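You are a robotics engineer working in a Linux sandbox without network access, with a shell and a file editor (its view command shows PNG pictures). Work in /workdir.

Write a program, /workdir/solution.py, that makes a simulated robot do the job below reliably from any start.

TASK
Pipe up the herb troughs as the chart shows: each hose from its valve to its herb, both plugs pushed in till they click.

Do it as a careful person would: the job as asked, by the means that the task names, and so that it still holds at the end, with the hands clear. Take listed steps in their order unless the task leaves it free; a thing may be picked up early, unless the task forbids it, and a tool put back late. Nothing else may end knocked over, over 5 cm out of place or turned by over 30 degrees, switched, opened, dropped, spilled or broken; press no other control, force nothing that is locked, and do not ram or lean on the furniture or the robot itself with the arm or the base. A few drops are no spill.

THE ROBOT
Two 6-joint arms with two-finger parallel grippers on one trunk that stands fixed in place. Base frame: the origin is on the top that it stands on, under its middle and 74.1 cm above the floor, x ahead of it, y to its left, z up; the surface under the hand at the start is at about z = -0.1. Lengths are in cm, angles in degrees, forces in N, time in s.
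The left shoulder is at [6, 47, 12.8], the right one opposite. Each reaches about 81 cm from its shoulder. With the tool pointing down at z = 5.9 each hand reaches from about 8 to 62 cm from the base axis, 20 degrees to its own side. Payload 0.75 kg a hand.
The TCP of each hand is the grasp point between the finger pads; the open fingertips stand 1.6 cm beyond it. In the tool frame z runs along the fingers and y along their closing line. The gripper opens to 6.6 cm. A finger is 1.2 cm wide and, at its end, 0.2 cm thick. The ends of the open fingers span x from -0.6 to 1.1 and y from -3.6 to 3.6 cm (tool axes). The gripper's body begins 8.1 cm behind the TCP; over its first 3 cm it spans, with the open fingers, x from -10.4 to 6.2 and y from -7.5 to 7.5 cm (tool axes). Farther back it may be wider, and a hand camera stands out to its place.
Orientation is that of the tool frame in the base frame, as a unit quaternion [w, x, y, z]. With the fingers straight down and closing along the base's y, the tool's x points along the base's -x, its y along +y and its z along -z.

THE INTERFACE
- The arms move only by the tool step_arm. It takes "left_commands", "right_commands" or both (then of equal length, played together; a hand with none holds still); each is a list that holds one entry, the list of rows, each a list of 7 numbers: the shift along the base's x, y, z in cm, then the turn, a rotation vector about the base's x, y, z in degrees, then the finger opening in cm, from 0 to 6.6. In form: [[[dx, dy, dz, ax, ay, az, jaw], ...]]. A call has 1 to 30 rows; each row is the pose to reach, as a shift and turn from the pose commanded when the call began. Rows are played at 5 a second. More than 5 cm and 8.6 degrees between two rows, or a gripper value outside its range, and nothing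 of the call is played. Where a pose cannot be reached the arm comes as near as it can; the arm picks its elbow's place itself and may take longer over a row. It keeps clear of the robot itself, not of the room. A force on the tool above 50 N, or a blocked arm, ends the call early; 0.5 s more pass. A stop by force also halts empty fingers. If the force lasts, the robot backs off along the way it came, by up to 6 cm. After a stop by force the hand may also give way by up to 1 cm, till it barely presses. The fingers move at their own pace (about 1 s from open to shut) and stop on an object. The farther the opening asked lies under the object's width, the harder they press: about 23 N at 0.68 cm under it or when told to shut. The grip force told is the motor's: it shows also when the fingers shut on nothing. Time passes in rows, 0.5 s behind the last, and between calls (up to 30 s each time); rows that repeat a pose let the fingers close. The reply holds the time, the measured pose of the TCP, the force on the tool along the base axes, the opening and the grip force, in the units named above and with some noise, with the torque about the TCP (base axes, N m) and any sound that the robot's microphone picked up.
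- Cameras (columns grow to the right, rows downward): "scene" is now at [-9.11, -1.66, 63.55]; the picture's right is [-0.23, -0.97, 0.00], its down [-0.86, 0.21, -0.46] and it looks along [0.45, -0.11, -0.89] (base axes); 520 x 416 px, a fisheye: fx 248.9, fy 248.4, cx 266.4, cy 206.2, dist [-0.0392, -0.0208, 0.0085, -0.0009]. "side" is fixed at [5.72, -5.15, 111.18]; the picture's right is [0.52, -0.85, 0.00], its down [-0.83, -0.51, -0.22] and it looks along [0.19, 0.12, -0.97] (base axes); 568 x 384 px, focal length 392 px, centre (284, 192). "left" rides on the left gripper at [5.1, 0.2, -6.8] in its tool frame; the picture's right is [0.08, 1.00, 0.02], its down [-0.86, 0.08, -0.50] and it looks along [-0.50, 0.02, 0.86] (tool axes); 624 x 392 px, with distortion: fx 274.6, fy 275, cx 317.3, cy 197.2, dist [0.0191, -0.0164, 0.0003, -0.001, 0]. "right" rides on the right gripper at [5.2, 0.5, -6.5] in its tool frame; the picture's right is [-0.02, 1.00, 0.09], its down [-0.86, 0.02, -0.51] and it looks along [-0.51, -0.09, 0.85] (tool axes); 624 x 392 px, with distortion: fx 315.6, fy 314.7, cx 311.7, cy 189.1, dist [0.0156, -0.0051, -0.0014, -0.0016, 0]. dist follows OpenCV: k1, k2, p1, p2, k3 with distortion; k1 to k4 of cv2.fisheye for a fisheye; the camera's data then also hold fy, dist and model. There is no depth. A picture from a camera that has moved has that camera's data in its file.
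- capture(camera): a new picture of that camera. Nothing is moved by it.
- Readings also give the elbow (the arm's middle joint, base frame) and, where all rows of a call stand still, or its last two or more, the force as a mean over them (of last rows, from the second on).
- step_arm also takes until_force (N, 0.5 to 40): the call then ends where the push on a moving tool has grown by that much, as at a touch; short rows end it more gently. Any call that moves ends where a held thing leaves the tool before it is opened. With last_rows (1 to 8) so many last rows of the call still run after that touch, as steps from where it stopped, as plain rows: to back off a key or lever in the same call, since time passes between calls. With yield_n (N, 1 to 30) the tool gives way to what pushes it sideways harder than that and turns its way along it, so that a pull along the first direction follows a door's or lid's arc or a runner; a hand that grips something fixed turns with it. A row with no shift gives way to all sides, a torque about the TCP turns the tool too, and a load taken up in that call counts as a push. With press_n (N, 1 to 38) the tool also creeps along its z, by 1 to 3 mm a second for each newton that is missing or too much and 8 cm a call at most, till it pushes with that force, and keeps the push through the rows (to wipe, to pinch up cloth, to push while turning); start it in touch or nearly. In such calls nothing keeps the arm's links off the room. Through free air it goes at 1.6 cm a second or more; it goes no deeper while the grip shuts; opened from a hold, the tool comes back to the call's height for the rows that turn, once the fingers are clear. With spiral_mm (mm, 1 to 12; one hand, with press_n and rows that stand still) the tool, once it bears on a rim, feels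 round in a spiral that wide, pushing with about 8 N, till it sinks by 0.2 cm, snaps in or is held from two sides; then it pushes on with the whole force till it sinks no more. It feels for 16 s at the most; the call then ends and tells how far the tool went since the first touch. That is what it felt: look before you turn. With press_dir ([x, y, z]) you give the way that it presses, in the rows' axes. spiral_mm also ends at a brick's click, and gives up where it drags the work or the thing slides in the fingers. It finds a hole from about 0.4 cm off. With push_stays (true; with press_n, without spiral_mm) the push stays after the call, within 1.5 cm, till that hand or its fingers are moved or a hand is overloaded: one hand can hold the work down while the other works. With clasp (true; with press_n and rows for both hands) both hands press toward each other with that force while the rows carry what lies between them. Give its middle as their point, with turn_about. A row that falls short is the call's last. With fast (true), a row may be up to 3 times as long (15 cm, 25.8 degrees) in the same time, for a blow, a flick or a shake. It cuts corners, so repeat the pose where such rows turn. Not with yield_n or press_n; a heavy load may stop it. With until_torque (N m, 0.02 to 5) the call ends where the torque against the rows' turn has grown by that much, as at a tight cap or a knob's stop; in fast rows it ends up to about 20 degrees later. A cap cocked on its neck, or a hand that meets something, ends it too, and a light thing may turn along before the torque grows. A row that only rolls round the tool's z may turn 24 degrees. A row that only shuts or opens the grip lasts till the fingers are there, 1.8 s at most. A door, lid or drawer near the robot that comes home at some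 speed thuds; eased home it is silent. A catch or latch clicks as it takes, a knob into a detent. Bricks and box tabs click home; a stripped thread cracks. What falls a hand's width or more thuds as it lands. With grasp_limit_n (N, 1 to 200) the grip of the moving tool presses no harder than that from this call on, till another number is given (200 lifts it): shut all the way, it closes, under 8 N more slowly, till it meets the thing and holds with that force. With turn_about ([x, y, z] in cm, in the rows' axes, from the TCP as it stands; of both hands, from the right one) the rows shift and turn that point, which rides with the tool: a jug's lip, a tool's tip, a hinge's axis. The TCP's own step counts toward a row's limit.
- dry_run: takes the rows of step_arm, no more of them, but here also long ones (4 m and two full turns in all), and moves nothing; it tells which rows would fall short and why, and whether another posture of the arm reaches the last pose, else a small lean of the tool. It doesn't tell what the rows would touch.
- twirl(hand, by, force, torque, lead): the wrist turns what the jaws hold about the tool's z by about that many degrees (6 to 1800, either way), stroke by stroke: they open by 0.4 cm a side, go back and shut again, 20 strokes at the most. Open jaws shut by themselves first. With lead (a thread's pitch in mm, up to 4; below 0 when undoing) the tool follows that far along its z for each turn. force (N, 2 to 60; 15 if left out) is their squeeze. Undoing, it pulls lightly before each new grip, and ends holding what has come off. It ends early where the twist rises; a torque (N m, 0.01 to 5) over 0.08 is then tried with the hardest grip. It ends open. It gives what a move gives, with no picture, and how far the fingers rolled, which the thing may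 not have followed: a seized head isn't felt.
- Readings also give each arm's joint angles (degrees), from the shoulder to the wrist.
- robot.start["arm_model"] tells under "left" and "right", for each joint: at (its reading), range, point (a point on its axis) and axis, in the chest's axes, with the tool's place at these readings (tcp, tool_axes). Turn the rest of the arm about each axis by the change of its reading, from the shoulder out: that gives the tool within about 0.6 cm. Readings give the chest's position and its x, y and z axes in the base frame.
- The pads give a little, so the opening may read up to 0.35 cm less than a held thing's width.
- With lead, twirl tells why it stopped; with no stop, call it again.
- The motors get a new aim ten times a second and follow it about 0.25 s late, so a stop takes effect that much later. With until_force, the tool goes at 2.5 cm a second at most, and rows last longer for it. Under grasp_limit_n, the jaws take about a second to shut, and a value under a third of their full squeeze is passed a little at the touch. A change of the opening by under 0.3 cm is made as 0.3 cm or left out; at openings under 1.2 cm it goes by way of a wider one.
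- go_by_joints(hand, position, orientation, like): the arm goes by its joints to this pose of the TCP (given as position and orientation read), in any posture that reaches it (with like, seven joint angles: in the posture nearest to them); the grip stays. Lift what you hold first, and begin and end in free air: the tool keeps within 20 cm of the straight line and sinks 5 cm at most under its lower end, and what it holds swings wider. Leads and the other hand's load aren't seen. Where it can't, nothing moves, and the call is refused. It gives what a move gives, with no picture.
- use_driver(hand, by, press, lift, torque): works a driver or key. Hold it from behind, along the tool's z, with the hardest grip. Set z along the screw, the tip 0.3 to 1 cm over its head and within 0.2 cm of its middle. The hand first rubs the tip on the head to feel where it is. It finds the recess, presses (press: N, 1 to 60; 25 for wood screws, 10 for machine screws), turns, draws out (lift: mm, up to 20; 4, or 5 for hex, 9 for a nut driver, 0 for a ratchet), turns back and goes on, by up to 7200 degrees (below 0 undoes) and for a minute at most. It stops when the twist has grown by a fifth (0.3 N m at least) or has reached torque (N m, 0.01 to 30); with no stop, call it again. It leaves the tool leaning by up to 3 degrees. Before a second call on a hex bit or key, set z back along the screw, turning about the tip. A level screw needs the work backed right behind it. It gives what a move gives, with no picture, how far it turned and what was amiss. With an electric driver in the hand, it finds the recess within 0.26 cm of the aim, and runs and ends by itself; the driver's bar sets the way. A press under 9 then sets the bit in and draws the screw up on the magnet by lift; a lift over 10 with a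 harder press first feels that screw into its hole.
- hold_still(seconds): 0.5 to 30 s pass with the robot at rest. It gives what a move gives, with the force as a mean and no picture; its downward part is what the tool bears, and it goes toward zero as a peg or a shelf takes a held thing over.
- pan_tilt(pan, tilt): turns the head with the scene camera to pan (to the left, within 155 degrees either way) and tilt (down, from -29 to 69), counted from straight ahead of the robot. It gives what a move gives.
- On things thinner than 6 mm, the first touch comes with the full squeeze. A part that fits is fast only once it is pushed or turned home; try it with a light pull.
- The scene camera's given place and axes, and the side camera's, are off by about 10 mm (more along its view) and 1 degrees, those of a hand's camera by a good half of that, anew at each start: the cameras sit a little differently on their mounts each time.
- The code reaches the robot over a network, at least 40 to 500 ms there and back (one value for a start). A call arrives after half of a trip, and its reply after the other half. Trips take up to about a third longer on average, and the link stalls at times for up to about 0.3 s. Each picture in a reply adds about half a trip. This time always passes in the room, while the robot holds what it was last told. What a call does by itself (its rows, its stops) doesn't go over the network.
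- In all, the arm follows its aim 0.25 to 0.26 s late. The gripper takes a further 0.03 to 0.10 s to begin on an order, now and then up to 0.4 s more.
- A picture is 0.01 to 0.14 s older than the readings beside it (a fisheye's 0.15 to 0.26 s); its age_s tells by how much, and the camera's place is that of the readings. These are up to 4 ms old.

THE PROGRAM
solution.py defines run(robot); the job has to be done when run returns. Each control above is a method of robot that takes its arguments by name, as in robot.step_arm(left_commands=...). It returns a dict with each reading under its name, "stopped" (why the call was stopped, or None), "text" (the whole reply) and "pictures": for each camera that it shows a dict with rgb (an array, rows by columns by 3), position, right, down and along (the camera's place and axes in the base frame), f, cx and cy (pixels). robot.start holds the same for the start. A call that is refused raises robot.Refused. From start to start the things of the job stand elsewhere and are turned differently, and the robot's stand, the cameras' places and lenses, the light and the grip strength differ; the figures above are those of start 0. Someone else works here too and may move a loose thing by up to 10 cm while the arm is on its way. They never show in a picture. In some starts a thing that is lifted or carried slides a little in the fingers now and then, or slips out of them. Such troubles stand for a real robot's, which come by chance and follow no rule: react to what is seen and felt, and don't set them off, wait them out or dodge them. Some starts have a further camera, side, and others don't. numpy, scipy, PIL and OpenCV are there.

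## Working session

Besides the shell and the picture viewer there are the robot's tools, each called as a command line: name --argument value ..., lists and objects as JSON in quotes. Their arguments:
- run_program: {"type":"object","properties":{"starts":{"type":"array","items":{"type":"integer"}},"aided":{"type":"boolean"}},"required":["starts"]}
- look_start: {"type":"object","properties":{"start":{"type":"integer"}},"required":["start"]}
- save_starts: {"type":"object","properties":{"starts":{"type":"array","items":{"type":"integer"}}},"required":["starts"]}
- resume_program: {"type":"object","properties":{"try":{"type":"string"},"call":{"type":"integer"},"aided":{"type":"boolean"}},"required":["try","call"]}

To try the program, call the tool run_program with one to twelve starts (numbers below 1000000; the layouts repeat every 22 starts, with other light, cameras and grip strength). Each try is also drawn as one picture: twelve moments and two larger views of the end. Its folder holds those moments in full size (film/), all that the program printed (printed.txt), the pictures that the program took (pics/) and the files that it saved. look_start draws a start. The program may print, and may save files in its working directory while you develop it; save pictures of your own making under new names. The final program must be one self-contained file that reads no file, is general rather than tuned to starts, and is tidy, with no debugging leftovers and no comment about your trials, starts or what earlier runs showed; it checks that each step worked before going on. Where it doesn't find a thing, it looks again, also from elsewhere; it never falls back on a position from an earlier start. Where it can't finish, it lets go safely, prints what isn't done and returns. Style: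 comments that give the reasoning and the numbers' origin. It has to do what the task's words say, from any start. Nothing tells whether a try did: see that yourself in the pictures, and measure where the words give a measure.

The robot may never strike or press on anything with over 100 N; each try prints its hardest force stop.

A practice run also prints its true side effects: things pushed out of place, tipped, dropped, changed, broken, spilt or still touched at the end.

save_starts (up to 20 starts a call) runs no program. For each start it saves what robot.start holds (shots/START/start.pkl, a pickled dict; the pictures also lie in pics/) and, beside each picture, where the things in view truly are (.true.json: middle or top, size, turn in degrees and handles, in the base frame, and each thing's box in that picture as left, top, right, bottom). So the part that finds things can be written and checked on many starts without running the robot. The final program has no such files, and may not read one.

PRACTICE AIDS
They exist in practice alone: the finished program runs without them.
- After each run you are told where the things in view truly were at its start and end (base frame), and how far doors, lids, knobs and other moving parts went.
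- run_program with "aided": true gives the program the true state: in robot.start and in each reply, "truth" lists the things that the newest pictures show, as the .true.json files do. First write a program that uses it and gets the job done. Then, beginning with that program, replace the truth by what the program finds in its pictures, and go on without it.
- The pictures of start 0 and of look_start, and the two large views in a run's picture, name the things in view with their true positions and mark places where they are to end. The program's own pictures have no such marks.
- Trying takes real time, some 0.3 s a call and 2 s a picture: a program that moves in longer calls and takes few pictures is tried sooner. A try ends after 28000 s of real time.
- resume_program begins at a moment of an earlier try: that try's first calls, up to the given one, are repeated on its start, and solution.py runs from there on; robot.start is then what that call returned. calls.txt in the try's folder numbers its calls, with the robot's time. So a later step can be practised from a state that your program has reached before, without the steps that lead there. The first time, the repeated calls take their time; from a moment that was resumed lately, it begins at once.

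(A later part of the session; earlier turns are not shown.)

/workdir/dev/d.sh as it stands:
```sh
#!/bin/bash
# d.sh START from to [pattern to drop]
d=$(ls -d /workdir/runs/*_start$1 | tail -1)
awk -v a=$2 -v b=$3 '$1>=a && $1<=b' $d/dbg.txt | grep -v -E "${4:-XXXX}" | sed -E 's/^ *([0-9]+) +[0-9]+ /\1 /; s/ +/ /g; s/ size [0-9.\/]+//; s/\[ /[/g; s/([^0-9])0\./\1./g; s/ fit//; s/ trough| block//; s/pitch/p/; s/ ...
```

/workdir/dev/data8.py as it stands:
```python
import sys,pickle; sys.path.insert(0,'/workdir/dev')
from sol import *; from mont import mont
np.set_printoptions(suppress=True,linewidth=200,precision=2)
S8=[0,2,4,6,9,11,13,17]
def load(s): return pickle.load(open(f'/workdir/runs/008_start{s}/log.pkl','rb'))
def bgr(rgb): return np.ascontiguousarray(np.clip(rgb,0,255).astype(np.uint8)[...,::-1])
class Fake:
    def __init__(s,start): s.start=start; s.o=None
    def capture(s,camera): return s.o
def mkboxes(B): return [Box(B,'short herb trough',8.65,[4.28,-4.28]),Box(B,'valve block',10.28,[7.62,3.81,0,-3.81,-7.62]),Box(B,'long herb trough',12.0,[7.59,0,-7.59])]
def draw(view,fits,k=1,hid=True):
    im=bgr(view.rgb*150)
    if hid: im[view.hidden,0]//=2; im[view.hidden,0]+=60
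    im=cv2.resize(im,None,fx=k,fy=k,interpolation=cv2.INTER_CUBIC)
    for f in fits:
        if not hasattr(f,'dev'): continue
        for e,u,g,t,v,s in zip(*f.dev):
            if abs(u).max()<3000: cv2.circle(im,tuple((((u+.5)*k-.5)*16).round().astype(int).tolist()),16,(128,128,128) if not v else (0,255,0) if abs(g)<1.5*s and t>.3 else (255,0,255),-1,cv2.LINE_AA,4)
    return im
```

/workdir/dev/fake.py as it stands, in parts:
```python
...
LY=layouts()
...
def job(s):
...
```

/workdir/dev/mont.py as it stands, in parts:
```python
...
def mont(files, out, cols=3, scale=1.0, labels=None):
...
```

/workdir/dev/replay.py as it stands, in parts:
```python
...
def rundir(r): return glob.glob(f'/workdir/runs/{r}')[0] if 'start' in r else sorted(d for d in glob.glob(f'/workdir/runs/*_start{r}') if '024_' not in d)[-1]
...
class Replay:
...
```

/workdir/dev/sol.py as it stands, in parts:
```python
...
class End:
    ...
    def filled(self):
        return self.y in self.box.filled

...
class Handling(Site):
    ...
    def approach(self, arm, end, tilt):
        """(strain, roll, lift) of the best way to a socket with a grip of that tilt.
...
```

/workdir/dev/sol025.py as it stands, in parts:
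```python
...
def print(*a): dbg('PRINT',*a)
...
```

```bash
cd /workdir && cat dev/bx.py; python3 dev/bx.py 39 144 192 right v | cut -c1-160; python3 dev/ins.py 33 39 | cut -c1-170
```

```text
"""bx.py START from to: per call force, TCP, true box pose, true tip (box frame)"""
import sys,glob,pickle,numpy as np
sys.path.insert(0,'/workdir/dev')
from sol import *
np.set_printoptions(suppress=True,linewidth=200,precision=1)
d=sorted(glob.glob(f'/workdir/runs/*_start{sys.argv[1]}'))[-1]
L=pickle.load(open(d+'/log.pkl','rb'))['log']; a,b=int(sys.argv[2]),int(sys.argv[3]); arm=sys.argv[4]; name=sys.argv[5]
c0=None
for e in L:
    if not a<=e['n']<=b or 'o' not in e: continue
    o=e['o']; t=[t for t in o.get('truth',[]) if t['name'].startswith(name) and 'hose' not in t['name']]
    if t: R=turn([0,0,t[0]['yaw']+90]); c=np.r_[t[0]['centre'],t[0]['yaw'],t[0]['tilt']]; c0=c if c0 is None else c0
    if e['call']=='capture':
        if t: print('     box',np.r_[(c-c0)[:3]@R,(c-c0)[3:]])
    elif c0 is not None:
        p=np.array(o[arm+'_position']); 
        if 'p0' not in dir(): p0=p
        print(e['n'],'F',np.array(o[arm+'_contact_force'])@R,'p',(10*(p-p0))@R,len(list(e['kw'].values())[0][0]),'rows',o['time'],end='\n' if L[e['n']]['call']!='capture' else '')
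144 F [-6.8 17.7 -4.3] p [0. 0. 0.] 3 rows 215.9     box [0. 0. 0. 0. 0.]
146 F [-4.6 14.1 -3.6] p [ 6.4  0.5 -0.8] 4 rows 217.5     box [0. 0. 0. 0. 0.]
148 F [-7.  18.7 -3.6] p [ 9.4 -0.4 -0.6] 30 rows 224.3
149 F [-7.9 17.  -4.4] p [ 8.9 -0.6 -0.9] 3 rows 225.5     box [0. 0. 0. 0. 0.]
151 F [  2.8 -19.1   0.2] p [ 9.  -0.2 -1.3] 30 rows 232.3
152 F [  1.6 -21.5   1.4] p [ 9.6  0.1 -0.9] 3 rows 233.5     box [0. 0. 0. 0. 0.]
154 F [-6.9 19.3 -4.8] p [10.3 -0.1 -0.1] 30 rows 240.3
155 F [-7.4 16.4 -4.5] p [ 9.2 -1.  -1.1] 4 rows 241.7     box [0. 0. 0. 0. 0.]
157 F [  1.5 -21.8   1.9] p [10.  -0.  -1.5] 30 rows 248.7
158 F [  2.9 -19.    1. ] p [10.4  0.2 -1.1] 3 rows 249.8     box [ 0.1 -0.1  0.   0.   0. ]
160 F [-7.2 14.1 -4.1] p [10.7 -0.9 -1.7] 24 rows 255.4     box [ 0.1 -0.1  0.   0.   0. ]
162 F [  2.6 -19.8   1.3] p [12.3 -1.4 -1. ] 24 rows 261.0     box [ 0.1 -0.1  0.   1.   0. ]
164 F [-6.6 17.  -4.8] p [12.2 -2.2 -1.3] 26 rows 267.1     box [ 0.1 -0.1  0.   1.   0. ]
166 F [  3.3 -18.4   0.9] p [11.7 -1.9 -1.8] 30 rows 273.9
167 F [  3.1 -17.4   1. ] p [12.  -1.8 -1.5] 3 rows 275.0     box [ 0.1 -0.1  0.   1.   0. ]
169 F [-8.7 17.6 -3.9] p [12.7 -2.1 -1. ] 30 rows 281.8
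170 F [-8.  15.5 -4.4] p [12.3 -2.2 -1.4] 3 rows 283.0     box [ 0.1 -0.1  0.   1.   0. ]
172 F [  0.9 -17.6   0.6] p [12.9 -2.7 -1.7] 30 rows 289.8
173 F [  2.4 -18.3   0.6] p [13.4 -2.4 -1.4] 3 rows 290.9     box [ 0.1 -0.1  0.   1.   0. ]
175 F [-8.  17.3 -4.3] p [15.  -4.  -1.4] 26 rows 297.0     box [ 0.2 -0.2  0.   2.   0. ]
177 F [  2.3 -18.7   1.2] p [14.5 -4.  -1.6] 27 rows 303.2     box [ 0.3 -0.2  0.   2.   0. ]
179 F [-7.6 15.8 -4.9] p [15.4 -4.7 -2. ] 26 rows 309.2     box [ 0.3 -0.2  0.   2.   0. ]
181 F [  0.6 -15.5   1.1] p [16.  -5.7 -2.1] 26 rows 315.2     box [ 0.3 -0.2  0.   2.   0. ]
183 F [-5.7 11.  -4.5] p [18.7 -6.7 -1.9] 26 rows 321.3     box [ 0.4 -0.3  0.   3.   0. ]
185 F [  1.3 -18.1   1.4] p [19.5 -7.5 -1.9] 25 rows 327.1     box [ 0.5 -0.3  0.   4.   0. ]
187 F [-6.6 15.  -4.1] p [21.6 -8.8 -2.1] 24 rows 332.7     box [ 0.8 -0.3  0.   4.   0. ]
189 F [  2.2 -14.5  -0.1] p [21.4 -8.9 -1.1] 25 rows 338.5     box [ 0.8 -0.2  0.   5.   0. ]
     box [ 0.8 -0.2  0.   5.   0. ]
192 F [  3.7 -14.5   2.2] p [-8.5 -7.6  4.7] 7 rows 340.9
_start39
  83 ol r28 r-10 (-3,1) (20,3) -1 1 2 3 4 4 5 6 7 in(6,3) F 2.5 
  146 ov r35 r40 (-2,8) (4,3) -2 0 1 0 1 1 1 1 1 1 1 2 1 1 2 2 2 2 0 -0 in(2,-1) F 3.5 False
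  201 ov r35 r40 (7,10) (-5,17) -1 1 1 1 1 1 0 1 0  F 2.5 False
  234 ov r35 r40 (3,-11) (4,-3) -1 1 1 1 1 1 1 0  F 2.5 False
  287 ov l42 r0 (24,-10) (14,-0) -1 0 0 1 1 0 -0  F 2.0 False
  314 ov l42 r0 (-11,4) (-3,-2) -1 1 -0 -0 0 0  F 2.0 False
  338 ov l42 r0 (-6,2) (4,-3) -1 0 1 1 1 1 1 0 0  F 2.0 False
  403 wv l42 r-10 (-2,-3) (0,-4) -1 1 0 0 0 0 -0  F 2.0 False
  430 wv l42 r-10 (2,8) (0,11) -1 -1 -1 -0 -0 -1 -1  F 2.0 False
  457 wv l42 r-10 (-7,-13) (-2,-19) -1 -0 -0 -0 0 0 -0  F 2.0 False
  511 wl r35 r-10 (1,3) (7,7) -1 0 1 0 0 1 2 3 4 4 4 5 5 7 in(0,0) F 4.3 
  616 yl r35 r-10 (8,4) (6,6) -1 -0 0 0 0 1 1 3 3 4 4 4 4 4 4 4 5 5 6 in(-1,3) F 6.4 
  709 yv l42 r0 (9,-7) (-11,-3) -0 1 0 0 -0 0 -0  F 2.0 False
  736 yv l42 r0 (3,5) (-0,7) -0 0 -0 0 -0 0 -0 -0 -0  F 2.5 False
  769 yv l42 r0 (14,-15) (5,-17) -1 0 0 1 -1 0 -0 0 0 1 1 2 3 in(-5,2) F 2.5 one
  857 yv l48 r10 (5,7) (10,2) -2 -0 -2 -0 -1 -1 -2 -0 -1 2 1 1 1 2 2 2 2 2 2 2 2 3 5 6 in(-5,1) F 5.6 
  962 rs l28 r0 (7,2) (15,-2) -1 2 2 3 4 4 4 5 6 6 6 6 6 6 in(-2,-1) F 3.5 pose
  1094 bv l48 r-10 (5,2) (3,-2) -1 1 -0 1 2 3 3 4 3 4 4 6 in(1,-5) F 4.3 
  1217 bs l28 r0 (10,-0) (3,-1) -2 2 3 4 4 5 6 in(-3,2) F 2.5 
  1290 wv r22 r-10 (10,-2) (15,3) -1 1 3 4 4 4 5 5 5 5 5 5 5 4 4 4 4 4 4 0 in(2,2) F 2.0 False
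  1356 wv r22 r-10 (-11,-1) (-7,-1) -1 2 3 4 4 5 5 5 5 5 5 5 5 4 4 4 5 5 5 4 3 -2 in(1,2) F 2.5 False
  1418 wv r22 r-10 (6,4) (7,3) -0 1 3 3 4 2 3 2 2 2 2 2 2 2 2 2 1 1 in(3,1) F 2.0 False
  1560 rv l28 r-30 (-5,12) (-8,11) -2 0 0 3 4 5 5 5 4 5 3 -1 in(2,1) F 2.0 False
  1595 rv l28 r-30 (4,22) (-2,8) -0 0 1 1 1 1 1 3 4 4 4 4 4 4 4 4 -2 in(2,1) F 2.0 False
  1650 rv l28 r-30 (-4,-20) (7,-15) -1 1 -0 1 0 1 0  F 2.0 False
  1703 rv l42 r-20 (12,7) (-2,8) -1 -0 0 2 2 2 1 2 2 3 2 2 2 2 2 2 2 3 2 2 2 2 2 -4 in(-0,-2) F 3.0 False
  1764 rv l42 r-20 (-24,5) (-8,3) -2 0 1 2 2 2 2 2 2 3 2 2 2 2 2 2 2 2 3 3 4 4 2 3 3 3 3 -3 in(0,-2) F 4.0 False
  1828 rv l42 r-20 (2,-2) (-4,-3) -2 2 2 3 3 4 3 3 3 2 3 3 3 3 3 3 4 4 4 4 4 4 4 4 3 -0 in(-1,-2) F 3.0 False
  1910 wv r48 r20 (-7,10) (3,8) -2 -1 -0 -1 -0 -1 -0 -1 -0 0 -0 0 0 0 0  F 3.0 False
  1995 ov r48 r10 (1,20) (-2,10) -1 -0 -0 0 0 -0 0 1 -1 2 2 2 3 4 4 4 5 7 in(-3,-3) F 3.5 
```

```bash
cd /workdir && python3 dev/ins.py 23 39 | cut -c1-170;  python3 dev/ins.py 25 39 | cut -c1-170 | head -5; cat dev/mv2.py; python3 dev/mv2.py 1 33 2>&1 | cut -c1-170 | head -60
```

```text
_start39
  66 ol r28 r-10 (10,318) (35,3) -34 -23 -13 -7 -2 -2  F 0 False
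  84 ol r28 r-10 (-21,-69) (-18,3) -34 -21 -12 -6 -2 -2 -2 -3 -2 -3 -3  F 6.5 False
  112 ol r28 r-10 (8,-52) (-3,-27) -35 -23 -13 -6 -2 -2  F 0 False
  155 bv l28 r10 (-10,343) (8,19) -35 -24 -14 -7 1 4 6 in(-3,6) F 2.5 
  198 bs l28 r0 (1,321) (2,-38) -38 -23 -12 -7 2 3 3 4 4 6 in(3,9) F 3.5 
  249 yl r35 r0 (10,295) (7,23) -35 -23 -12 -7 1 1 1 1 4 4 5 in(0,14) F 6.5 
  300 wl r35 r-10 (-4,296) (-7,6) -35 -22 -12 -7 2 3 3 4 6 in(8,10) F 3.5 
  444 rs l28 r0 (27,274) (-1,-23) -35 -23 -12 -7 3 4 5 5 8 in(1,11) F 3.5 
  768 ol r28 r-10 (2,313) (6,3) -35 -22 -13 -7 -1 -2  F 0 False
  786 ol r28 r-10 (56,-33) (-19,-12) -34 -22 -14 -7 2 3 4 4 5 6 in(8,12) F 3.5 
_start39
  75 ol r28 r-10 (2,10) (7,12) 1 1 2 3 3 4 5 6 8 in(4,12) F 4.5 
  132 ov r35 r40 (-6,3) (5,2) -0 0 1 3 3 4 5 6 10 18 26 35 42 52 59 66 74 82 90 97 97 86 74 63 51 39 28 15 3 -8 in(75,10) F 5.5 False
  233 ov l48 r-30 (-9,25) (0,10) 4 3 5 7 in(-1,24) F 3.5 pose
  291 wl r35 r-10 (-1,-1) (5,1) -0 -1 -0 -1 -1  F 3.5 False
import sys; sys.path.insert(0,'/workdir/dev')
from replay import *
for r in sys.argv[2:]:
    last={}; out={}
    for e in pickle.load(open(rundir(r)+'/log.pkl','rb'))['log'][:int(sys.argv[1])]:
        for t in e.get('o',{}).get('truth',[]):
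            if t['name'] in('short herb trough','long herb trough','valve block'):
                v=np.r_[t['centre'],t['yaw']+90,t['tilt']]; k=t['name'][0]
                if k not in last or (abs(v-last[k])>[.25,.25,.05,1.5,.5]).any(): out.setdefault(k,[]).append(f"{e['n']}:"+','.join(f'{x:g}' for x in v)); last[k]=v
    print(r); [print(' ',k,*v[:14]) for k,v in out.items()]
33
  v 1:49.7,2.1,4,-24,0
```

```bash
cd /workdir && python3 dev/mv2.py 1000 033_start22 033_start23 033_start25 033_start31 033_start35 2>&1 | cut -c1-250;  python3 dev/mv2.py 700 033_start39 023_start39 | cut -c1-250; ls runs/033_start39/film | head -20
```

```text
033_start22
  v 1:47.2,-1.4,4.5,-18,0 157:47.1,-1.7,4.5,-18,0 228:47.2,-1.9,4.5,-16,0 381:46.2,-3.6,4.5,-7,0
  l 10:47,-28.3,6.4,29,0
  s 22:42.9,21,6.1,-61,0 325:42.7,21.1,6.1,-59,0 349:42.9,21,6.1,-61,0
033_start23
  l 1:53.1,-19.6,6.1,18,0
  s 4:45.3,28.5,5.9,4,0
  v 28:57.3,8.3,4.3,4,0
033_start25
  s 1:46.8,27.3,6,-14,0
  v 28:53.6,0.6,4.4,16,0
  l 36:51.1,-26.8,6.3,-9,0
033_start31
  l 1:50.9,-31.8,5.6,20,0 336:51.2,-31.8,5.6,21,0
  v 5:58.6,-3.3,3.8,13,0 759:54.6,-2.1,3.8,25,0
  s 22:53.3,23,5.3,9,0 581:53.5,22.8,5.3,11,0 759:48.2,20.3,5.3,2,0 760:47,19.8,5.3,1,0
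033_start35
  v 1:43.4,5.7,4,9,0
  s 10:43.6,27.3,5.6,-2,0
  l 36:49.2,-22.3,5.8,53,0
033_start39
  l 1:44.3,-24.7,6.3,2,0
  s 22:52.4,24.2,6.1,-20,0
  v 30:58.5,0.8,4.5,-44,0 175:58.5,0.5,4.5,-42,0 185:58.7,0.2,4.5,-40,0 189:59,0.1,4.5,-39,0 215:59.2,-0.1,4.5,-37,0 242:59.5,-0.3,4.5,-35,0 289:59.7,-0.6,4.5,-34,0 295:59.9,-0.7,4.5,-32,0 316:60.2,-0.9,4.5,-30,0 325:60.5,-1.1,4.5,-28,0 346:60.8,-1.3
023_start39
  l 1:44.3,-24.7,6.3,2,0
  s 22:52.4,24.2,6.1,-20,0 211:52.5,24.2,6.1,-21,1 213:52.5,24.3,6.1,-21,0
  v 30:58.5,0.8,4.5,-44,0
00_0s.png
01_215s.png
02_1171s.png
03_1932s.png
04_2228s.png
05_2938s.png
06_3666s.png
07_4183s.png
08_4417s.png
09_4552s.png
10_4735s.png
11_4763s.png
```

```bash
cd /workdir && dev/d.sh 31 585 815 " p[0-9]+ (Plug|valve|long|short)|moveerr| sight| twist" | head -70; echo; dev/d.sh 22 225 392 " p[0-9]+ (Plug|valve|long|short)|moveerr| sight| twist"
```

```text
588 CANDS p207 bv(33,8,-50)
588 FETCH the blue plug at the valve [32.8 8.28 -.1 ]
590 WAY blue p208 [.15 2.5 5.25]
590 PICK left blue [32.96 8.05 .68 -54.3 .08] 2.50 20
605 PRINT the blue plug at the valve: the fingers do not get round the plug
609 CANDS p216 bv(40,1,-50)
609 FETCH the blue plug at the valve [39.61 1.49 -.1 ]
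611 WAY blue p217 [. 2. 4.]
615 PULL p218 the blue plug at the valve ('left', array([37.32, 4.11, .55]), array([40.78, 9.01, .55]))
619 shut .40
626 CANDS p219 bv(44,7,-30)
626 FETCH the blue plug at the valve [44.44 7.23 -.1 ]
628 WAY blue p220 [. . .]
628 PICK left blue [44.25 7.12 .74 328.95 -.89] .00 20
638 shut 1.27
638 gripped 1.27 [.41 . 1.03 . -20.28]
641 LAY DOWN
649 CANDS p226 bv(42,5,-20)
649 FETCH the blue plug at the valve [41.99 4.61 -.09]
651 WAY blue p227 [. . .]
651 PICK left blue [41.88 4.37 .73 338.19 -3.33] .00 20
663 shut 1.27
663 gripped 1.27 [.14 . .9 . -19.69]
666 LAY DOWN
674 CANDS p233 bv(42,8,-10)
674 FETCH the blue plug at the valve [42.06 7.75 -.09]
676 WAY blue p234 [. . .]
676 PICK left blue [42.14 7.55 .56 -7.48 -2.5 ] .00 20
686 shut 1.27
686 gripped 1.27 [.45 . .96 . -20.18]
689 LAY DOWN
697 CANDS p240 bv(42,5,-20)
697 FETCH the blue plug at the valve [42.4 4.92 -.08]
699 WAY blue p241 [. . .]
699 PICK left blue [42.6 4.97 .69 344.75 -4.46] .00 20
710 shut 1.27
710 gripped 1.27 [.23 . .98 . -19.96]
713 LAY DOWN
721 CANDS p247 bv(43,8,0)
721 FETCH the blue plug at the valve [42.87 8.1 -.08]
723 WAY blue p248 [. . .]
723 PICK left blue [42.78 7.81 .55 -3.16 -2.88] .00 20
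733 shut 1.24
733 gripped 1.24 [.24 . .98 . -19.97]
736 LAY DOWN
744 CANDS p254 bv(40,5,-10)
744 FETCH the blue plug at the valve [40.07 4.86 -.07]
746 WAY blue p255 [.16 2.5 5.5 ]
750 PULL p256 the blue plug at the valve ('left', array([35.31, 6.29, .58]), array([24.41, 7.78, .58]))
758 shut .37
764 CANDS p257 bv(31,6,-30)
764 FETCH the blue plug at the valve [30.77 6.13 -.07]
766 WAY blue p258 [. . .]
766 PICK left blue [30.67 6.01 .62 -24.47 -3.86] .00 20
778 shut 1.24
778 gripped 1.24 [.08 . .92 . -19.85]
781 LAY DOWN
789 CANDS p264 bv(34,4,-20)
789 FETCH the blue plug at the valve [33.83 3.55 -.06]
791 WAY blue p265 [.01 . . ]
791 PICK right blue [34.08 3.46 .76 -16.9 -7.23] .00 35
801 shut 1.24
801 gripped 1.24 [.09 . 1.13 . -34.66]
804 CONNECT the blue plug at the valve .00 (np.float64(.0), np.int64(0), 3.0)
815 work_in roll 0

227 heard snap
228 work_in -> True
234 CANDS p87 wl(31,-13,-40) ol(24,-40,-30) bs(26,16,-30) bv(20,6,-50) ov(33,-25,-40) rs(41,48,-150) rv(44,42,40)
234 FETCH the white plug at the long [31.4 -12.57 .57]
236 WAY white p88 [. . .]
236 PICK right white [31.19 -12.15 .77 -37.07 -.13] .00 28
251 shut 1.27
251 gripped 1.27 [.35 . 1.13 . -28.2 ]
254 CONNECT the white plug at the long .00 (np.float64(.0), np.int64(0), 3.0)
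256 PRINT the white plug at the long: the plug is not to be seen in the fingers
256 LAY DOWN
264 CANDS p97 wl(33,-28,-40) bs(26,16,-30) ol(24,-40,-30) bv(20,6,-50) ov(33,-24,-30) rs(41,49,20) rv(44,42,40)
264 FETCH the white plug at the long [33.23 -27.89 .59]
266 WAY white p98 [.63 . 2.75]
270 PULL p99 the white plug at the long None
270 PICK right white [32.31 -26.46 1.13 181.82 -.57] .00 0
275 PRINT the white plug at the long: the plug has moved
279 CANDS p102 bs(26,16,-30) ol(24,-40,-30) bv(20,6,-50) ov(33,-24,-30) wl(33,-28,-40) rs(41,49,20) rv(45,42,40)
279 FETCH the blue plug at the short [25.62 15.77 .7 ]
281 WAY blue p103 [. . .]
281 PICK left blue [25.63 15.89 .58 -31.28 -.88] .00 35
295 shut 1.24
295 gripped 1.24 [.33 . 1.1 . -35.14]
298 CONNECT the blue plug at the short 4.28 (np.float64(.11715142372583719), np.int64(-10), 3.0)
311 work_in roll -10
355 heard snap
356 work_in -> True
362 CANDS p132 bv(24,24,-110) ol(24,-40,-30) ov(33,-24,-30) wl(33,-28,-40) rs(42,49,20) rv(45,42,40)
362 FETCH the blue plug at the valve [24.14 23.78 .74]
364 WAY blue p133 [. . .]
364 PICK left blue [24.14 23.68 .68 -108.39 -3.14] .00 42
377 shut 1.24
377 gripped 1.24 [.29 . 1.07 . -41.99]
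380 CONNECT the blue plug at the valve .00 (np.float64(.23708397281632257), np.int64(0), 3.0)
391 work_in roll 0
```

```bash
cd /workdir && cat dev/scenes.py; python3 dev/scenes.py 31 585 815
```

```text
"""scenes.py START first last [scale]: scene pictures (by round) cropped"""
import sys; sys.path.insert(0,'/workdir/dev')
from replay import *
d=rundir(sys.argv[1]); files=sorted([f for f in glob.glob(d+'/pics/*.png') if '/000_' not in f],key=lambda f:int(f.split('/')[-1].split('_')[0]))
n={e['o']['pic']:e['n'] for e in pickle.load(open(d+'/log.pkl','rb'))['log'] if 'pic' in e.get('o',{})}
sc=[(k+1,f) for k,f in enumerate(files) if 'scene' in f and int(sys.argv[2])<=n[k+1]<=int(sys.argv[3])]
mont([np.uint8(255*(cv2.imread(f)[130:350,110:420]/255.)**.7) for k,f in sc],'/workdir/view/a.png',min(4,len(sc)),float(sys.argv[4]) if sys.argv[4:] else 1.5,[str(n[k]) for k,f in sc])
```

View /workdir/view/a.png

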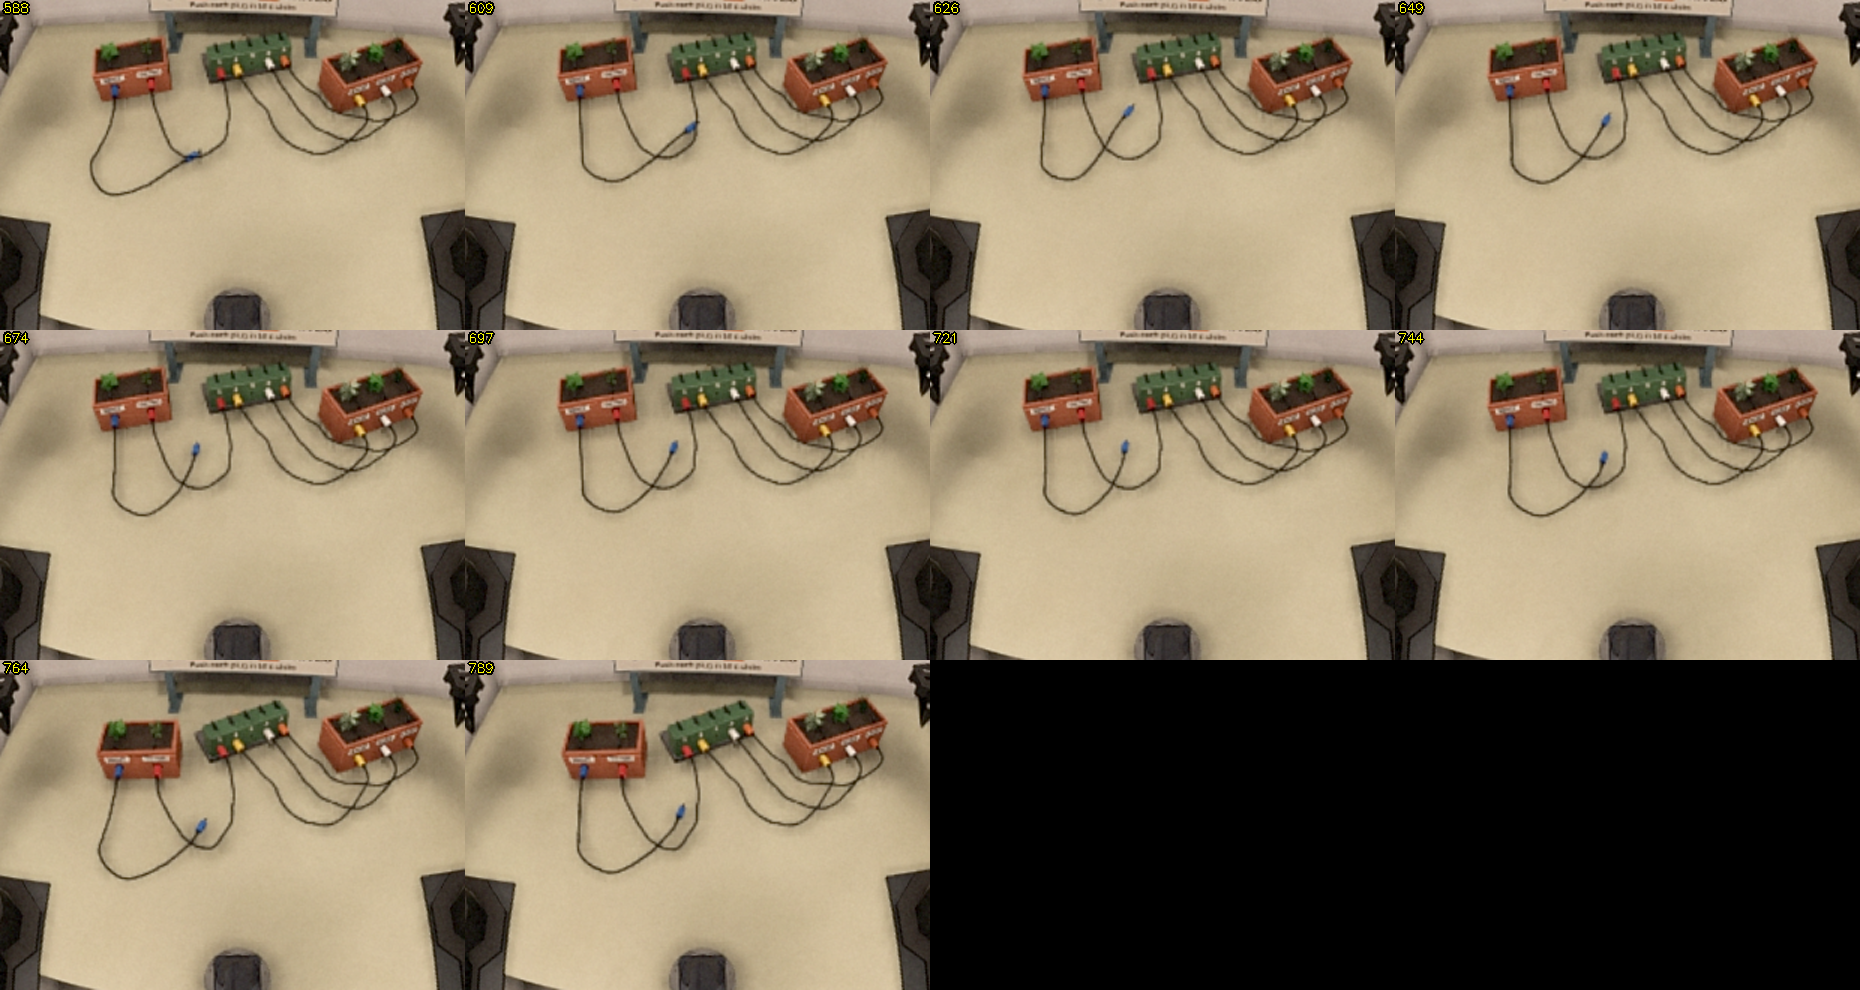

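```bash
cd /workdir && python3 dev/scenes.py 22 100 280 1.6; cp view/a.png view/b.png; python3 dev/scenes.py 23 455 720 1.5; dev/d.sh 22 251 258; dev/d.sh 23 455 720 " p[0-9]+ (Plug|valve|long|short)|moveerr| sight| twist|shut|FETCH"; python3 - <<'E'
import pickle,numpy as np
L=pickle.load(open('/workdir/runs/033_start22/log.pkl','rb'))['log']
for e in L[251:257]:
    if e['call']=='step_arm': print(e['n'],e['o']['right_position'],e['o']['right_opening'],np.array(e['kw']['right_commands'][0])[::3,:3].round(0).tolist())
    else: print([(t['name'],t['centre'],t['yaw']) for t in e['o']['truth'] if 'white hose' in t['name']])
E
```

```text
251 shut 1.27
251 gripped 1.27 [.35 . 1.13 . -28.2 ]
253 p95 Plug ok .70/61 z1.2 held [.27 .03 1.09 -.03 -23.15] err [.11 .39 .17] y 1 p 3/0
254 CONNECT the white plug at the long .00 (np.float64(.0), np.int64(0), 3.0)
255 moveerr r [-.39 1.25 .37] dq [1.68 -.37 -.22 1.47 .12 .72] q [23. -8. 131. 7. 34. -12.]
256 p96 Plug NO .33/60 z1.4 held [.27 .03 1.09 -.03 -23.15] err [.43 -.07 .32] y -61 p 1/70
256 PRINT the white plug at the long: the plug is not to be seen in the fingers
256 LAY DOWN
257 moveerr r [.77 -.56 .33] dq [-1.38 -.4 -.06 -1.35 .02 -1.3 ] q [50. -8. 140. -28. 31. 57.]
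459 heard snap
460 work_in -> True
466 CANDS p167 rv(33,33,80) bs(21,17,120)
468 WAY red p168 [. . .]
468 PICK left red [33.53 32.32 .78 82.56 .1 ] .00 45
478 gripped 1.28 [.23 . 1.06 . -45.09]
481 LAY DOWN
488 CANDS p174 rv(33,32,90) bs(21,17,120)
490 WAY red p175 [. . .]
490 PICK left red [33.58 32.03 .82 86.34 -.45] .00 45
501 gripped 1.30 [.11 . 1.15 . -44.66]
504 LAY DOWN
511 CANDS p181 bs(21,17,120) rv(33,32,90)
513 WAY blue p182 [. . .]
513 PICK right blue [20.88 16.59 .72 118.99 -2.02] .00 45
525 gripped 1.28 [.23 . 1.18 . -44.91]
528 LAY DOWN
536 CANDS p188 rv(33,32,90) bs(25,19,100)
538 WAY blue p189 [. . 1.75]
538 PICK left blue [25.42 19.14 .81 92.92 -.55] .00 35
548 gripped 1.28 [.18 . 1.08 . -34.91]
551 CONNECT the blue plug at the short 4.28 (np.float64(.300385658127559), np.int64(10), 3.0)
564 work_in roll 10
578 heard snap
579 work_in -> True
585 CANDS p206 rv(33,32,90)
587 WAY red p207 [. . .]
587 PICK left red [33.57 31.75 .79 86.6 .07] .00 45
603 gripped 1.30 [.5 . 1.37 . -44.82]
605 PRINT the red plug at the valve: the plug sits badly in the fingers
605 LAY DOWN
612 CANDS p215 rv(33,32,90)
614 WAY red p216 [. . .]
614 PICK left red [33.2 31.94 .84 87.41 -.76] .00 10
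629 gripped 1.27 [.18 . .98 . -9.96]
632 LAY DOWN
639 CANDS p224 rv(33,32,90)
641 WAY red p225 [. . .]
641 PICK left red [33.12 31.76 .82 89.6 -.15] .00 10
652 gripped 1.27 [.26 . .96 . -9.94]
655 LAY DOWN
662 CANDS p231 rv(33,32,90)
664 WAY red p232 [.09 . . ]
664 PICK left red [33.24 31.59 .83 90.12 -.95] .00 10
679 gripped 1.30 [.22 . 1.21 . -9.85]
682 LAY DOWN
689 CANDS p240 rv(33,31,90)
691 WAY red p241 [.26 . . ]
695 PULL p242 the red plug at the valve None
695 PRINT the red plug at the valve: the plug cannot be taken as it lies
698 CANDS p243 rv(33,31,90)
700 WAY red p244 [.2 . . ]
704 PULL p245 the red plug at the valve None
704 PICK left red [33.49 31.49 .79 90.52 -1.4 ] .00 10
718 gripped 1.30 [.22 . 1.2 . -9.54]
252 [30.99, -13.19, 4.52] 1.27 [[0.0, 0.0, 1.0], [-0.0, 0.0, 4.0]]
[('white hose plug', [40.4, -3.8, 4.4], -107.0), ('white hose plug', [30.7, -12.5, 3.0], -128.0)]
254 [30.94, -13.23, 9.03] 1.27 [[0.0, -0.0, 2.0], [0.0, -0.0, 4.0]]
255 [37.09, -32.72, 8.61] 1.33 [[0.0, -3.0, -1.0], [2.0, -11.0, -1.0], [3.0, -19.0, -2.0], [5.0, -20.0, -2.0], [7.0, -21.0, -2.0]]
[('white hose plug', [39.9, -6.7, 4.5], -95.0), ('white hose plug', [37.4, -32.2, 7.4], 1.0)]
257 [29.39, -27.74, 4.8] 1.27 [[-3.0, 1.0, 0.0], [-11.0, 4.0, 0.0], [-10.0, 6.0, -3.0], [-8.0, 6.0, -4.0]]
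```

View /workdir/view/b.png

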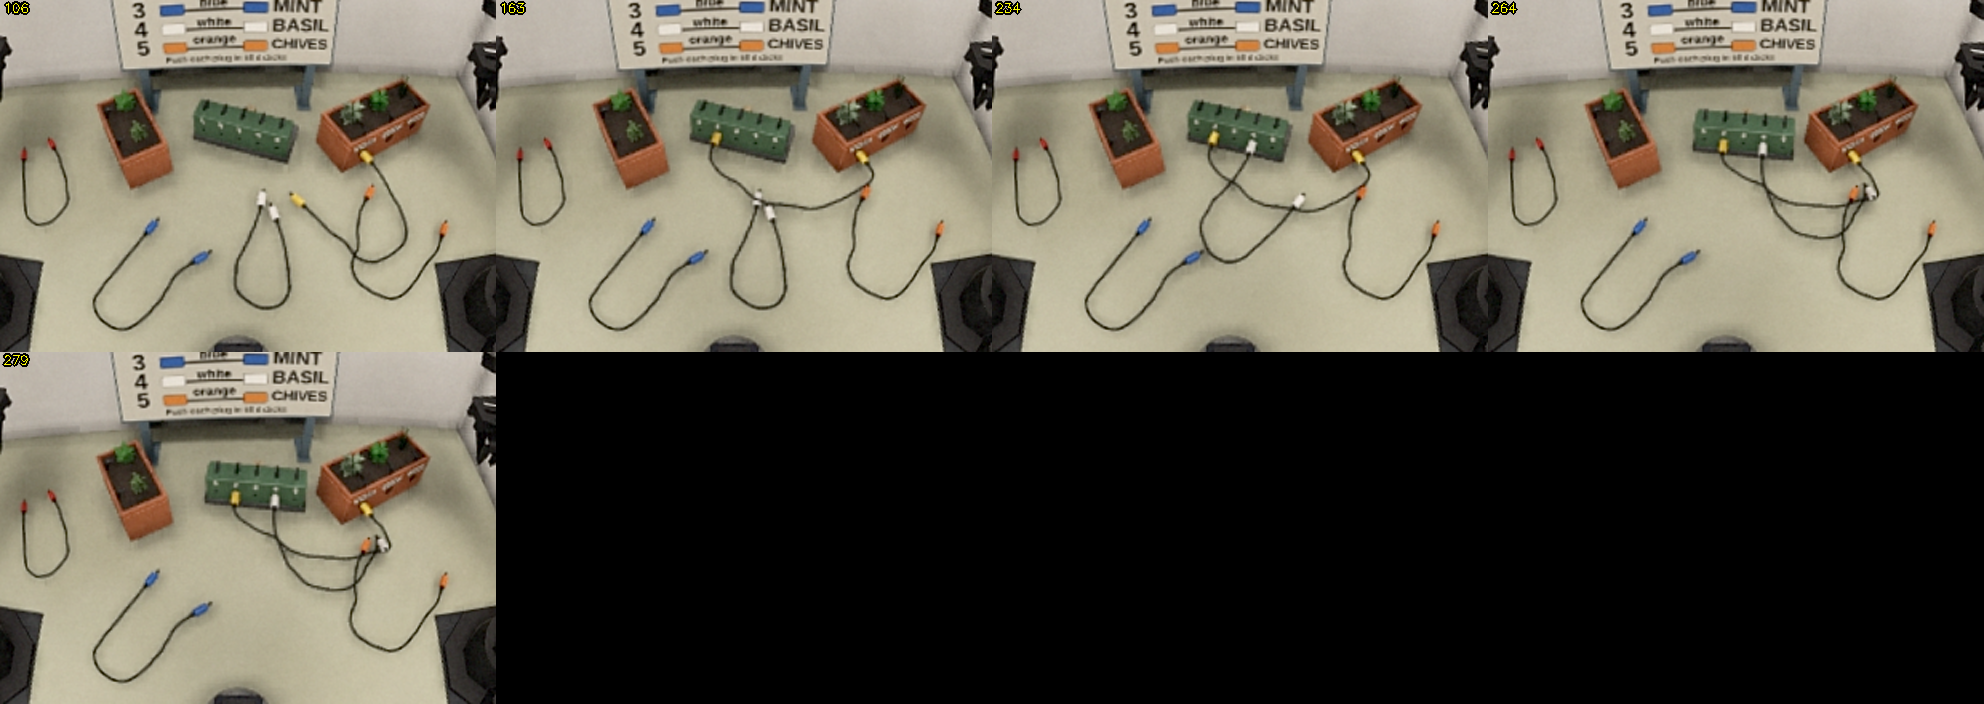

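View /workdir/view/a.png

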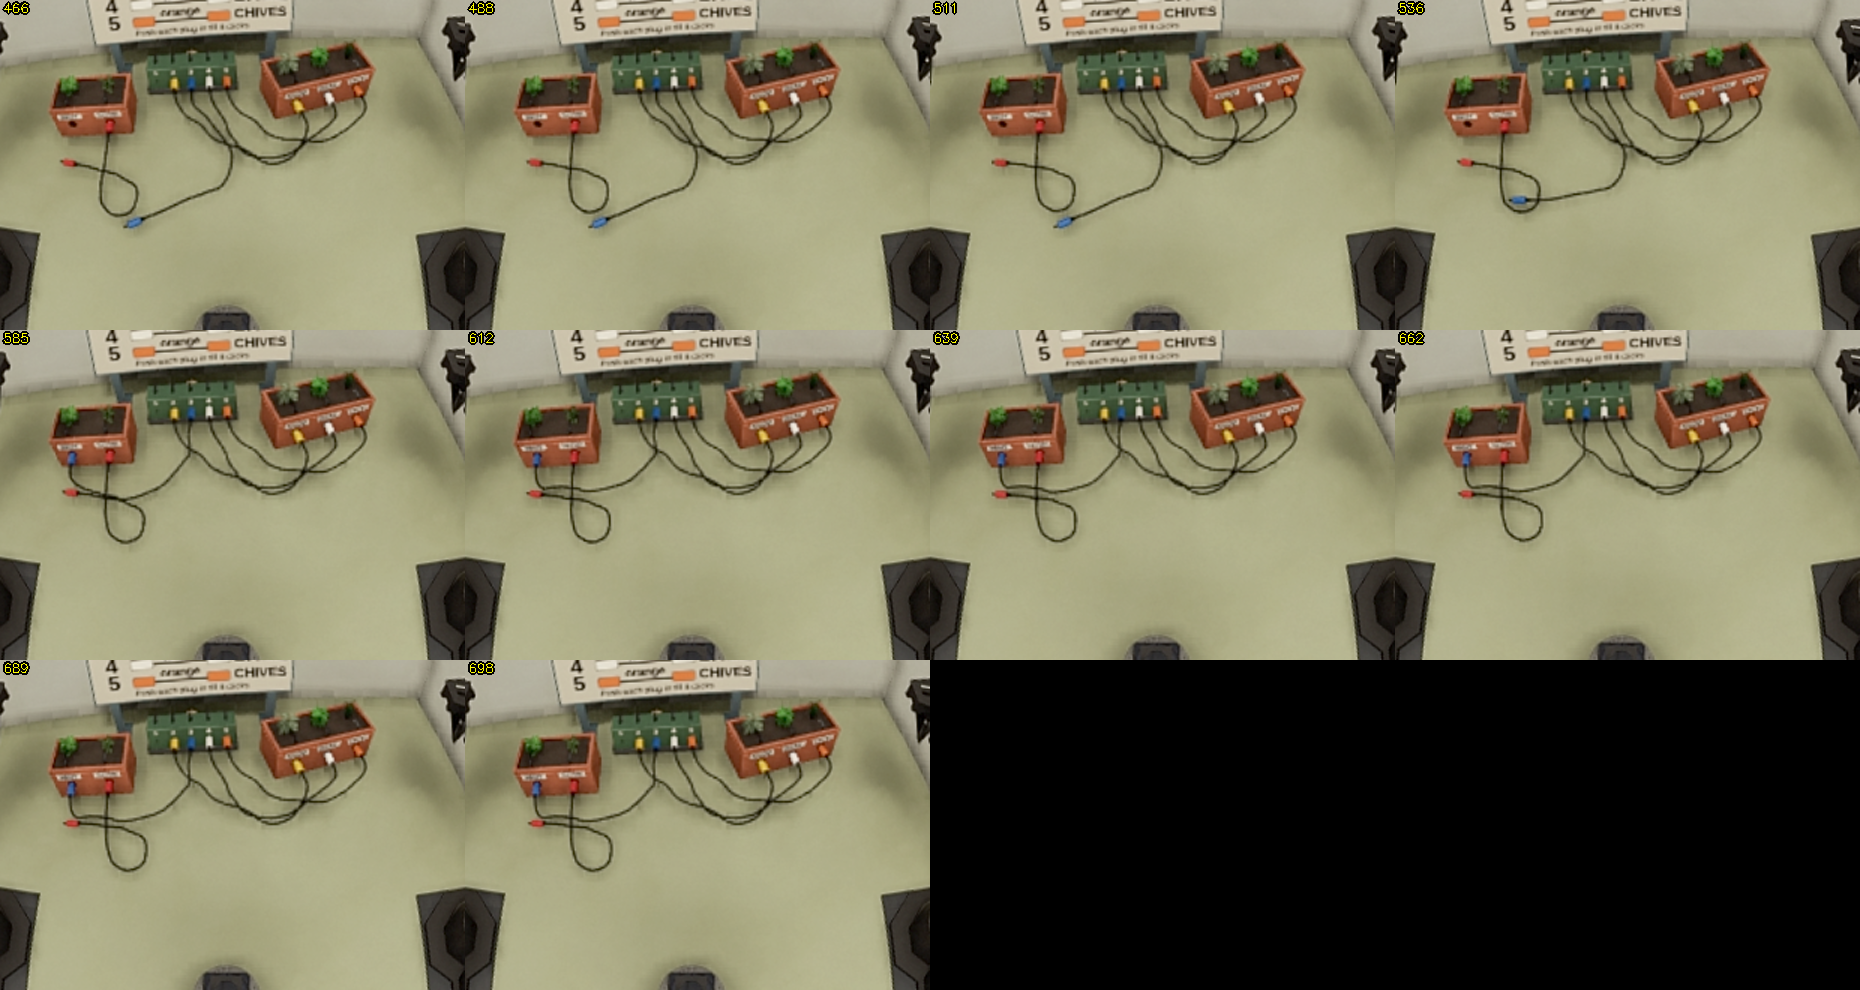

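```bash
cd /workdir/dev && cat o_reach.py; cat > o_r2.py <<'E'
from fake import *
for s in map(int,sys.argv[1:]):
  for full in (0,1):
    J=job(s); out=[]
    for e in J.ends:
        for b in J.boxes: b.filled=set(b.sockets) if full else set()
        e.box.filled.discard(e.y); J.approaches={}
        r=[[(J.approach(a,e,t),t) for t in (35,28,42,22,17,48)] for a in J.arms]
        out.append(e.colour[0]+e.box.name[0]+':'+'/'.join(f'{min(x)[0][0]:.1f}@{min(x)[1]},{min(x)[0][1]}' if min(x)[0][0]<99 else '-' for x in r))
    print(s%22,full,*out)
E
python3 o_r2.py 23 39 31; python3 -c "
from fake import *; print(sorted(LY))"
```

```text
from fake import *
for s in sorted(LY):
    if sys.argv[1:] and str(s) not in sys.argv: continue
    J=job(s); print(s,*[f'{k}({c[0]:.0f},{c[1]:.0f};{y:.0f})' for k,(c,y,_) in LY[s].items()],CH.get(s))
    o='   '
    for e in J.ends:
        r=sorted((round(st+((t-35)/14)**2,1),a.name[0],t,ro) for a in J.arms for t in (17,22,28,35,42,48) for st,ro,_ in [J.approach(a,e,t)])
        o+=f' {e.colour[0]}{e.box.name[0]}:'+('%s/%s%d/%d'%r[0] if r[0][0]<1e9 else 'NONE')+f'[{sum(x[0]<1e9 for x in r)}]'
    print(o)
1 0 rv:2.1@42,40/- yv:0.5@42,20/4.7@48,40 bv:0.0@42,0/3.1@48,30 wv:0.1@48,-10/1.2@48,20 ov:0.6@48,-20/2.6@48,0 rs:0.0@22,0/- yl:5.7@22,-50/0.0@22,0 bs:0.0@22,0/- wl:-/0.0@22,0 ol:-/0.0@22,0
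1 1 rv:-/- yv:1.3@35,10/- bv:0.0@42,0/- wv:0.3@48,0/2.8@48,10 ov:1.7@48,-10/2.6@48,0 rs:0.0@22,0/- yl:5.7@22,-50/0.0@22,0 bs:0.0@22,0/- wl:-/0.0@22,0 ol:-/0.0@22,0
17 0 rv:6.2@22,40/- yv:1.1@28,30/- bv:0.2@28,10/- wv:0.1@28,10/4.1@17,40 ov:0.0@35,0/3.1@17,30 rs:0.0@22,0/- yl:6.9@17,-50/0.0@22,0 bs:0.0@22,0/- wl:-/0.0@22,0 ol:-/0.0@22,0
17 1 rv:-/- yv:6.8@22,10/- bv:1.3@28,10/- wv:0.1@28,0/- ov:0.0@35,0/3.1@17,30 rs:0.0@22,0/- yl:6.9@17,-50/0.0@22,0 bs:0.0@22,0/- wl:-/0.0@22,0 ol:-/0.0@22,0
9 0 rv:0.6@48,-20/0.4@48,10 yv:1.6@35,-30/0.0@48,0 bv:2.7@42,-40/0.1@42,0 wv:10.0@28,-50/0.1@42,-10 ov:-/1.0@35,-20 rs:0.0@22,0/- yl:-/0.0@22,0 bs:0.0@22,0/- wl:-/0.0@22,0 ol:-/0.0@22,0
9 1 rv:0.6@48,-20/0.9@48,0 yv:-/0.0@48,0 bv:-/0.1@42,0 wv:-/0.5@28,0 ov:-/1.9@22,-10 rs:0.0@22,0/- yl:-/0.0@22,0 bs:0.0@22,0/- wl:-/0.0@22,0 ol:-/0.0@22,0
[0, 1, 2, 3, 4, 6, 9, 11, 13, 17]
```

```bash
cd /workdir && cat dev/replay.py | head -70; cat dev/o_trace.py | head -40
```

```text
"""replay.py RUN [new] pics... : replays a run (own solution.py, or the current with 'new'), draws fits of the pics into view/a.png"""
import sys,pickle,glob,importlib.util,cv2,numpy as np
sys.path.insert(0,'/workdir/dev')
from data8 import draw; from mont import mont
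def rundir(r): return glob.glob(f'/workdir/runs/{r}')[0] if 'start' in r else sorted(d for d in glob.glob(f'/workdir/runs/*_start{r}') if '024_' not in d)[-1]
class Done(BaseException): pass
class Replay:
    replay=1
    class Refused(Exception): pass
    def __init__(s,d,last=1e9):
        D=pickle.load(open(d+'/log.pkl','rb')); s.start=D['start']; s.log=D['log']; s.k=0; s.d=d; s.last=last
        s.files=sorted([f for f in glob.glob(d+'/pics/*.png') if '/000_' not in f],key=lambda f:int(f.split('/')[-1].split('_')[0]))
    def __getattr__(s,k):
        def f(**kw):
            if s.k>=len(s.log): raise Done()
            e=s.log[s.k]; s.k+=1
            if e['call']!=k: print('diverged at',s.k,k,e['call']); raise Done()
            if 'refused' in e: raise s.Refused(e['refused'])
            o=e['o']
            if k=='capture':
                if o['pic']>s.last: raise Done()
                for c,p in o['pictures'].items(): p['rgb']=cv2.imread(s.files[o['pic']-1])[...,::-1].copy()
            return o
        return f
def module(path):
    sp=importlib.util.spec_from_file_location('m',path); m=importlib.util.module_from_spec(sp); sp.loader.exec_module(m); return m
if __name__=='__main__':
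    d=rundir(sys.argv[1]); new='new' in sys.argv; pics=[int(a) for a in sys.argv[2:] if a.isdigit()]
    m=module('/workdir/solution.py' if new else d+'/solution.py'); got={}
    def ov(fit):
        if m.SPY.pic in pics: got.setdefault(m.SPY.pic,[]).append(fit)
    m.OV=ov
    try: m.run(Replay(d,max(pics) if pics else 1e9))
    except Done: pass
    open('/workdir/view/dbg.txt','w').write('\n'.join(m.DBG)+'\n')
    if got: mont([draw(f[0].view,f) for f in got.values()],'/workdir/view/a.png',min(2,len(got)) if len(got)<5 else 3,1.0,[str(k) for k in got])
"""draws hose traces in all inspect pictures of a run"""
import sys; sys.path.insert(0,'/workdir/dev')
from replay import *; import sol
d=rundir(sys.argv[1]); m=module(d+'/solution.py'); R=[]
old=m.Job.way_in
def way_in(j,view):
    at,ax=j.plug.frame(); R.append(dict(view={k:v for k,v in view.__dict__.items() if k not in('belief','arm')},table=j.belief.table,size=j.belief.size,x=j.belief.x[j.plug.pose].copy(),colour=j.plug.colour,ground=j.open_ground(view),at=at,yaw=m.yaw_of(ax[:,0]),tag=f'{sys.argv[1]}:{m.SPY.n}')); r=old(j,view); R[-1]['old']=r
    R[-1]['view']['rgb']=view.rgb.astype(np.float16); R[-1]['view']['grey']=view.grey.astype(np.float16)
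    if sum(r)==0 and len(R)>2: R.pop()
    return r
m.Job.way_in=way_in
try: m.run(Replay(d,int(sys.argv[2]) if sys.argv[2:] else 1e9))
except Done: pass
pickle.dump(R,open(f'/workdir/dev/top{sys.argv[1]}.pkl','wb'))
```

```bash
cd /workdir && cat dev/mont.py; cat > dev/pp.py <<'E'
"""pp.py START:pic ... : raw pictures -> view/a.png"""
import sys; sys.path.insert(0,'/workdir/dev')
from replay import *
ims=[]
for a in sys.argv[1:]:
    s,p=a.split(':'); ims.append(np.uint8(255*(cv2.imread(Replay(rundir(s)).files[int(p)-1])/255.)**.7))
mont(ims,'/workdir/view/a.png',min(3,len(ims)),0.8 if len(ims)>2 else 1.0,sys.argv[1:])
E
python3 dev/pp.py 31:256 31:208 31:213 22:88 22:95 22:96
```

```text
import sys, cv2, numpy as np
def mont(files, out, cols=3, scale=1.0, labels=None):
    ims=[cv2.imread(f) if isinstance(f,str) else f for f in files]
    h=max(i.shape[0] for i in ims); w=max(i.shape[1] for i in ims)
    H=int(h*scale); W=int(w*scale)
    rows=(len(ims)+cols-1)//cols
    M=np.zeros((rows*H,cols*W,3),np.uint8)
    for k,i in enumerate(ims):
        if i.ndim==2: i=cv2.cvtColor(i,cv2.COLOR_GRAY2BGR)
        if scale!=1: i=cv2.resize(i,(int(i.shape[1]*scale),int(i.shape[0]*scale)),interpolation=cv2.INTER_CUBIC if scale>1 else cv2.INTER_AREA)
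        i=i.copy()
        lab=labels[k] if labels else (files[k].replace('/pics/','/')[-32:] if isinstance(files[k],str) else str(k))
        cv2.putText(i,lab,(3,12),0,0.42,(0,0,0),3);cv2.putText(i,lab,(3,12),0,0.42,(0,255,255),1)
        r,c=divmod(k,cols); M[r*H:r*H+i.shape[0],c*W:c*W+i.shape[1]]=i
    cv2.imwrite(out,M)
if __name__=='__main__':
    mont(sys.argv[4:],sys.argv[1],int(sys.argv[2]),float(sys.argv[3]))
```

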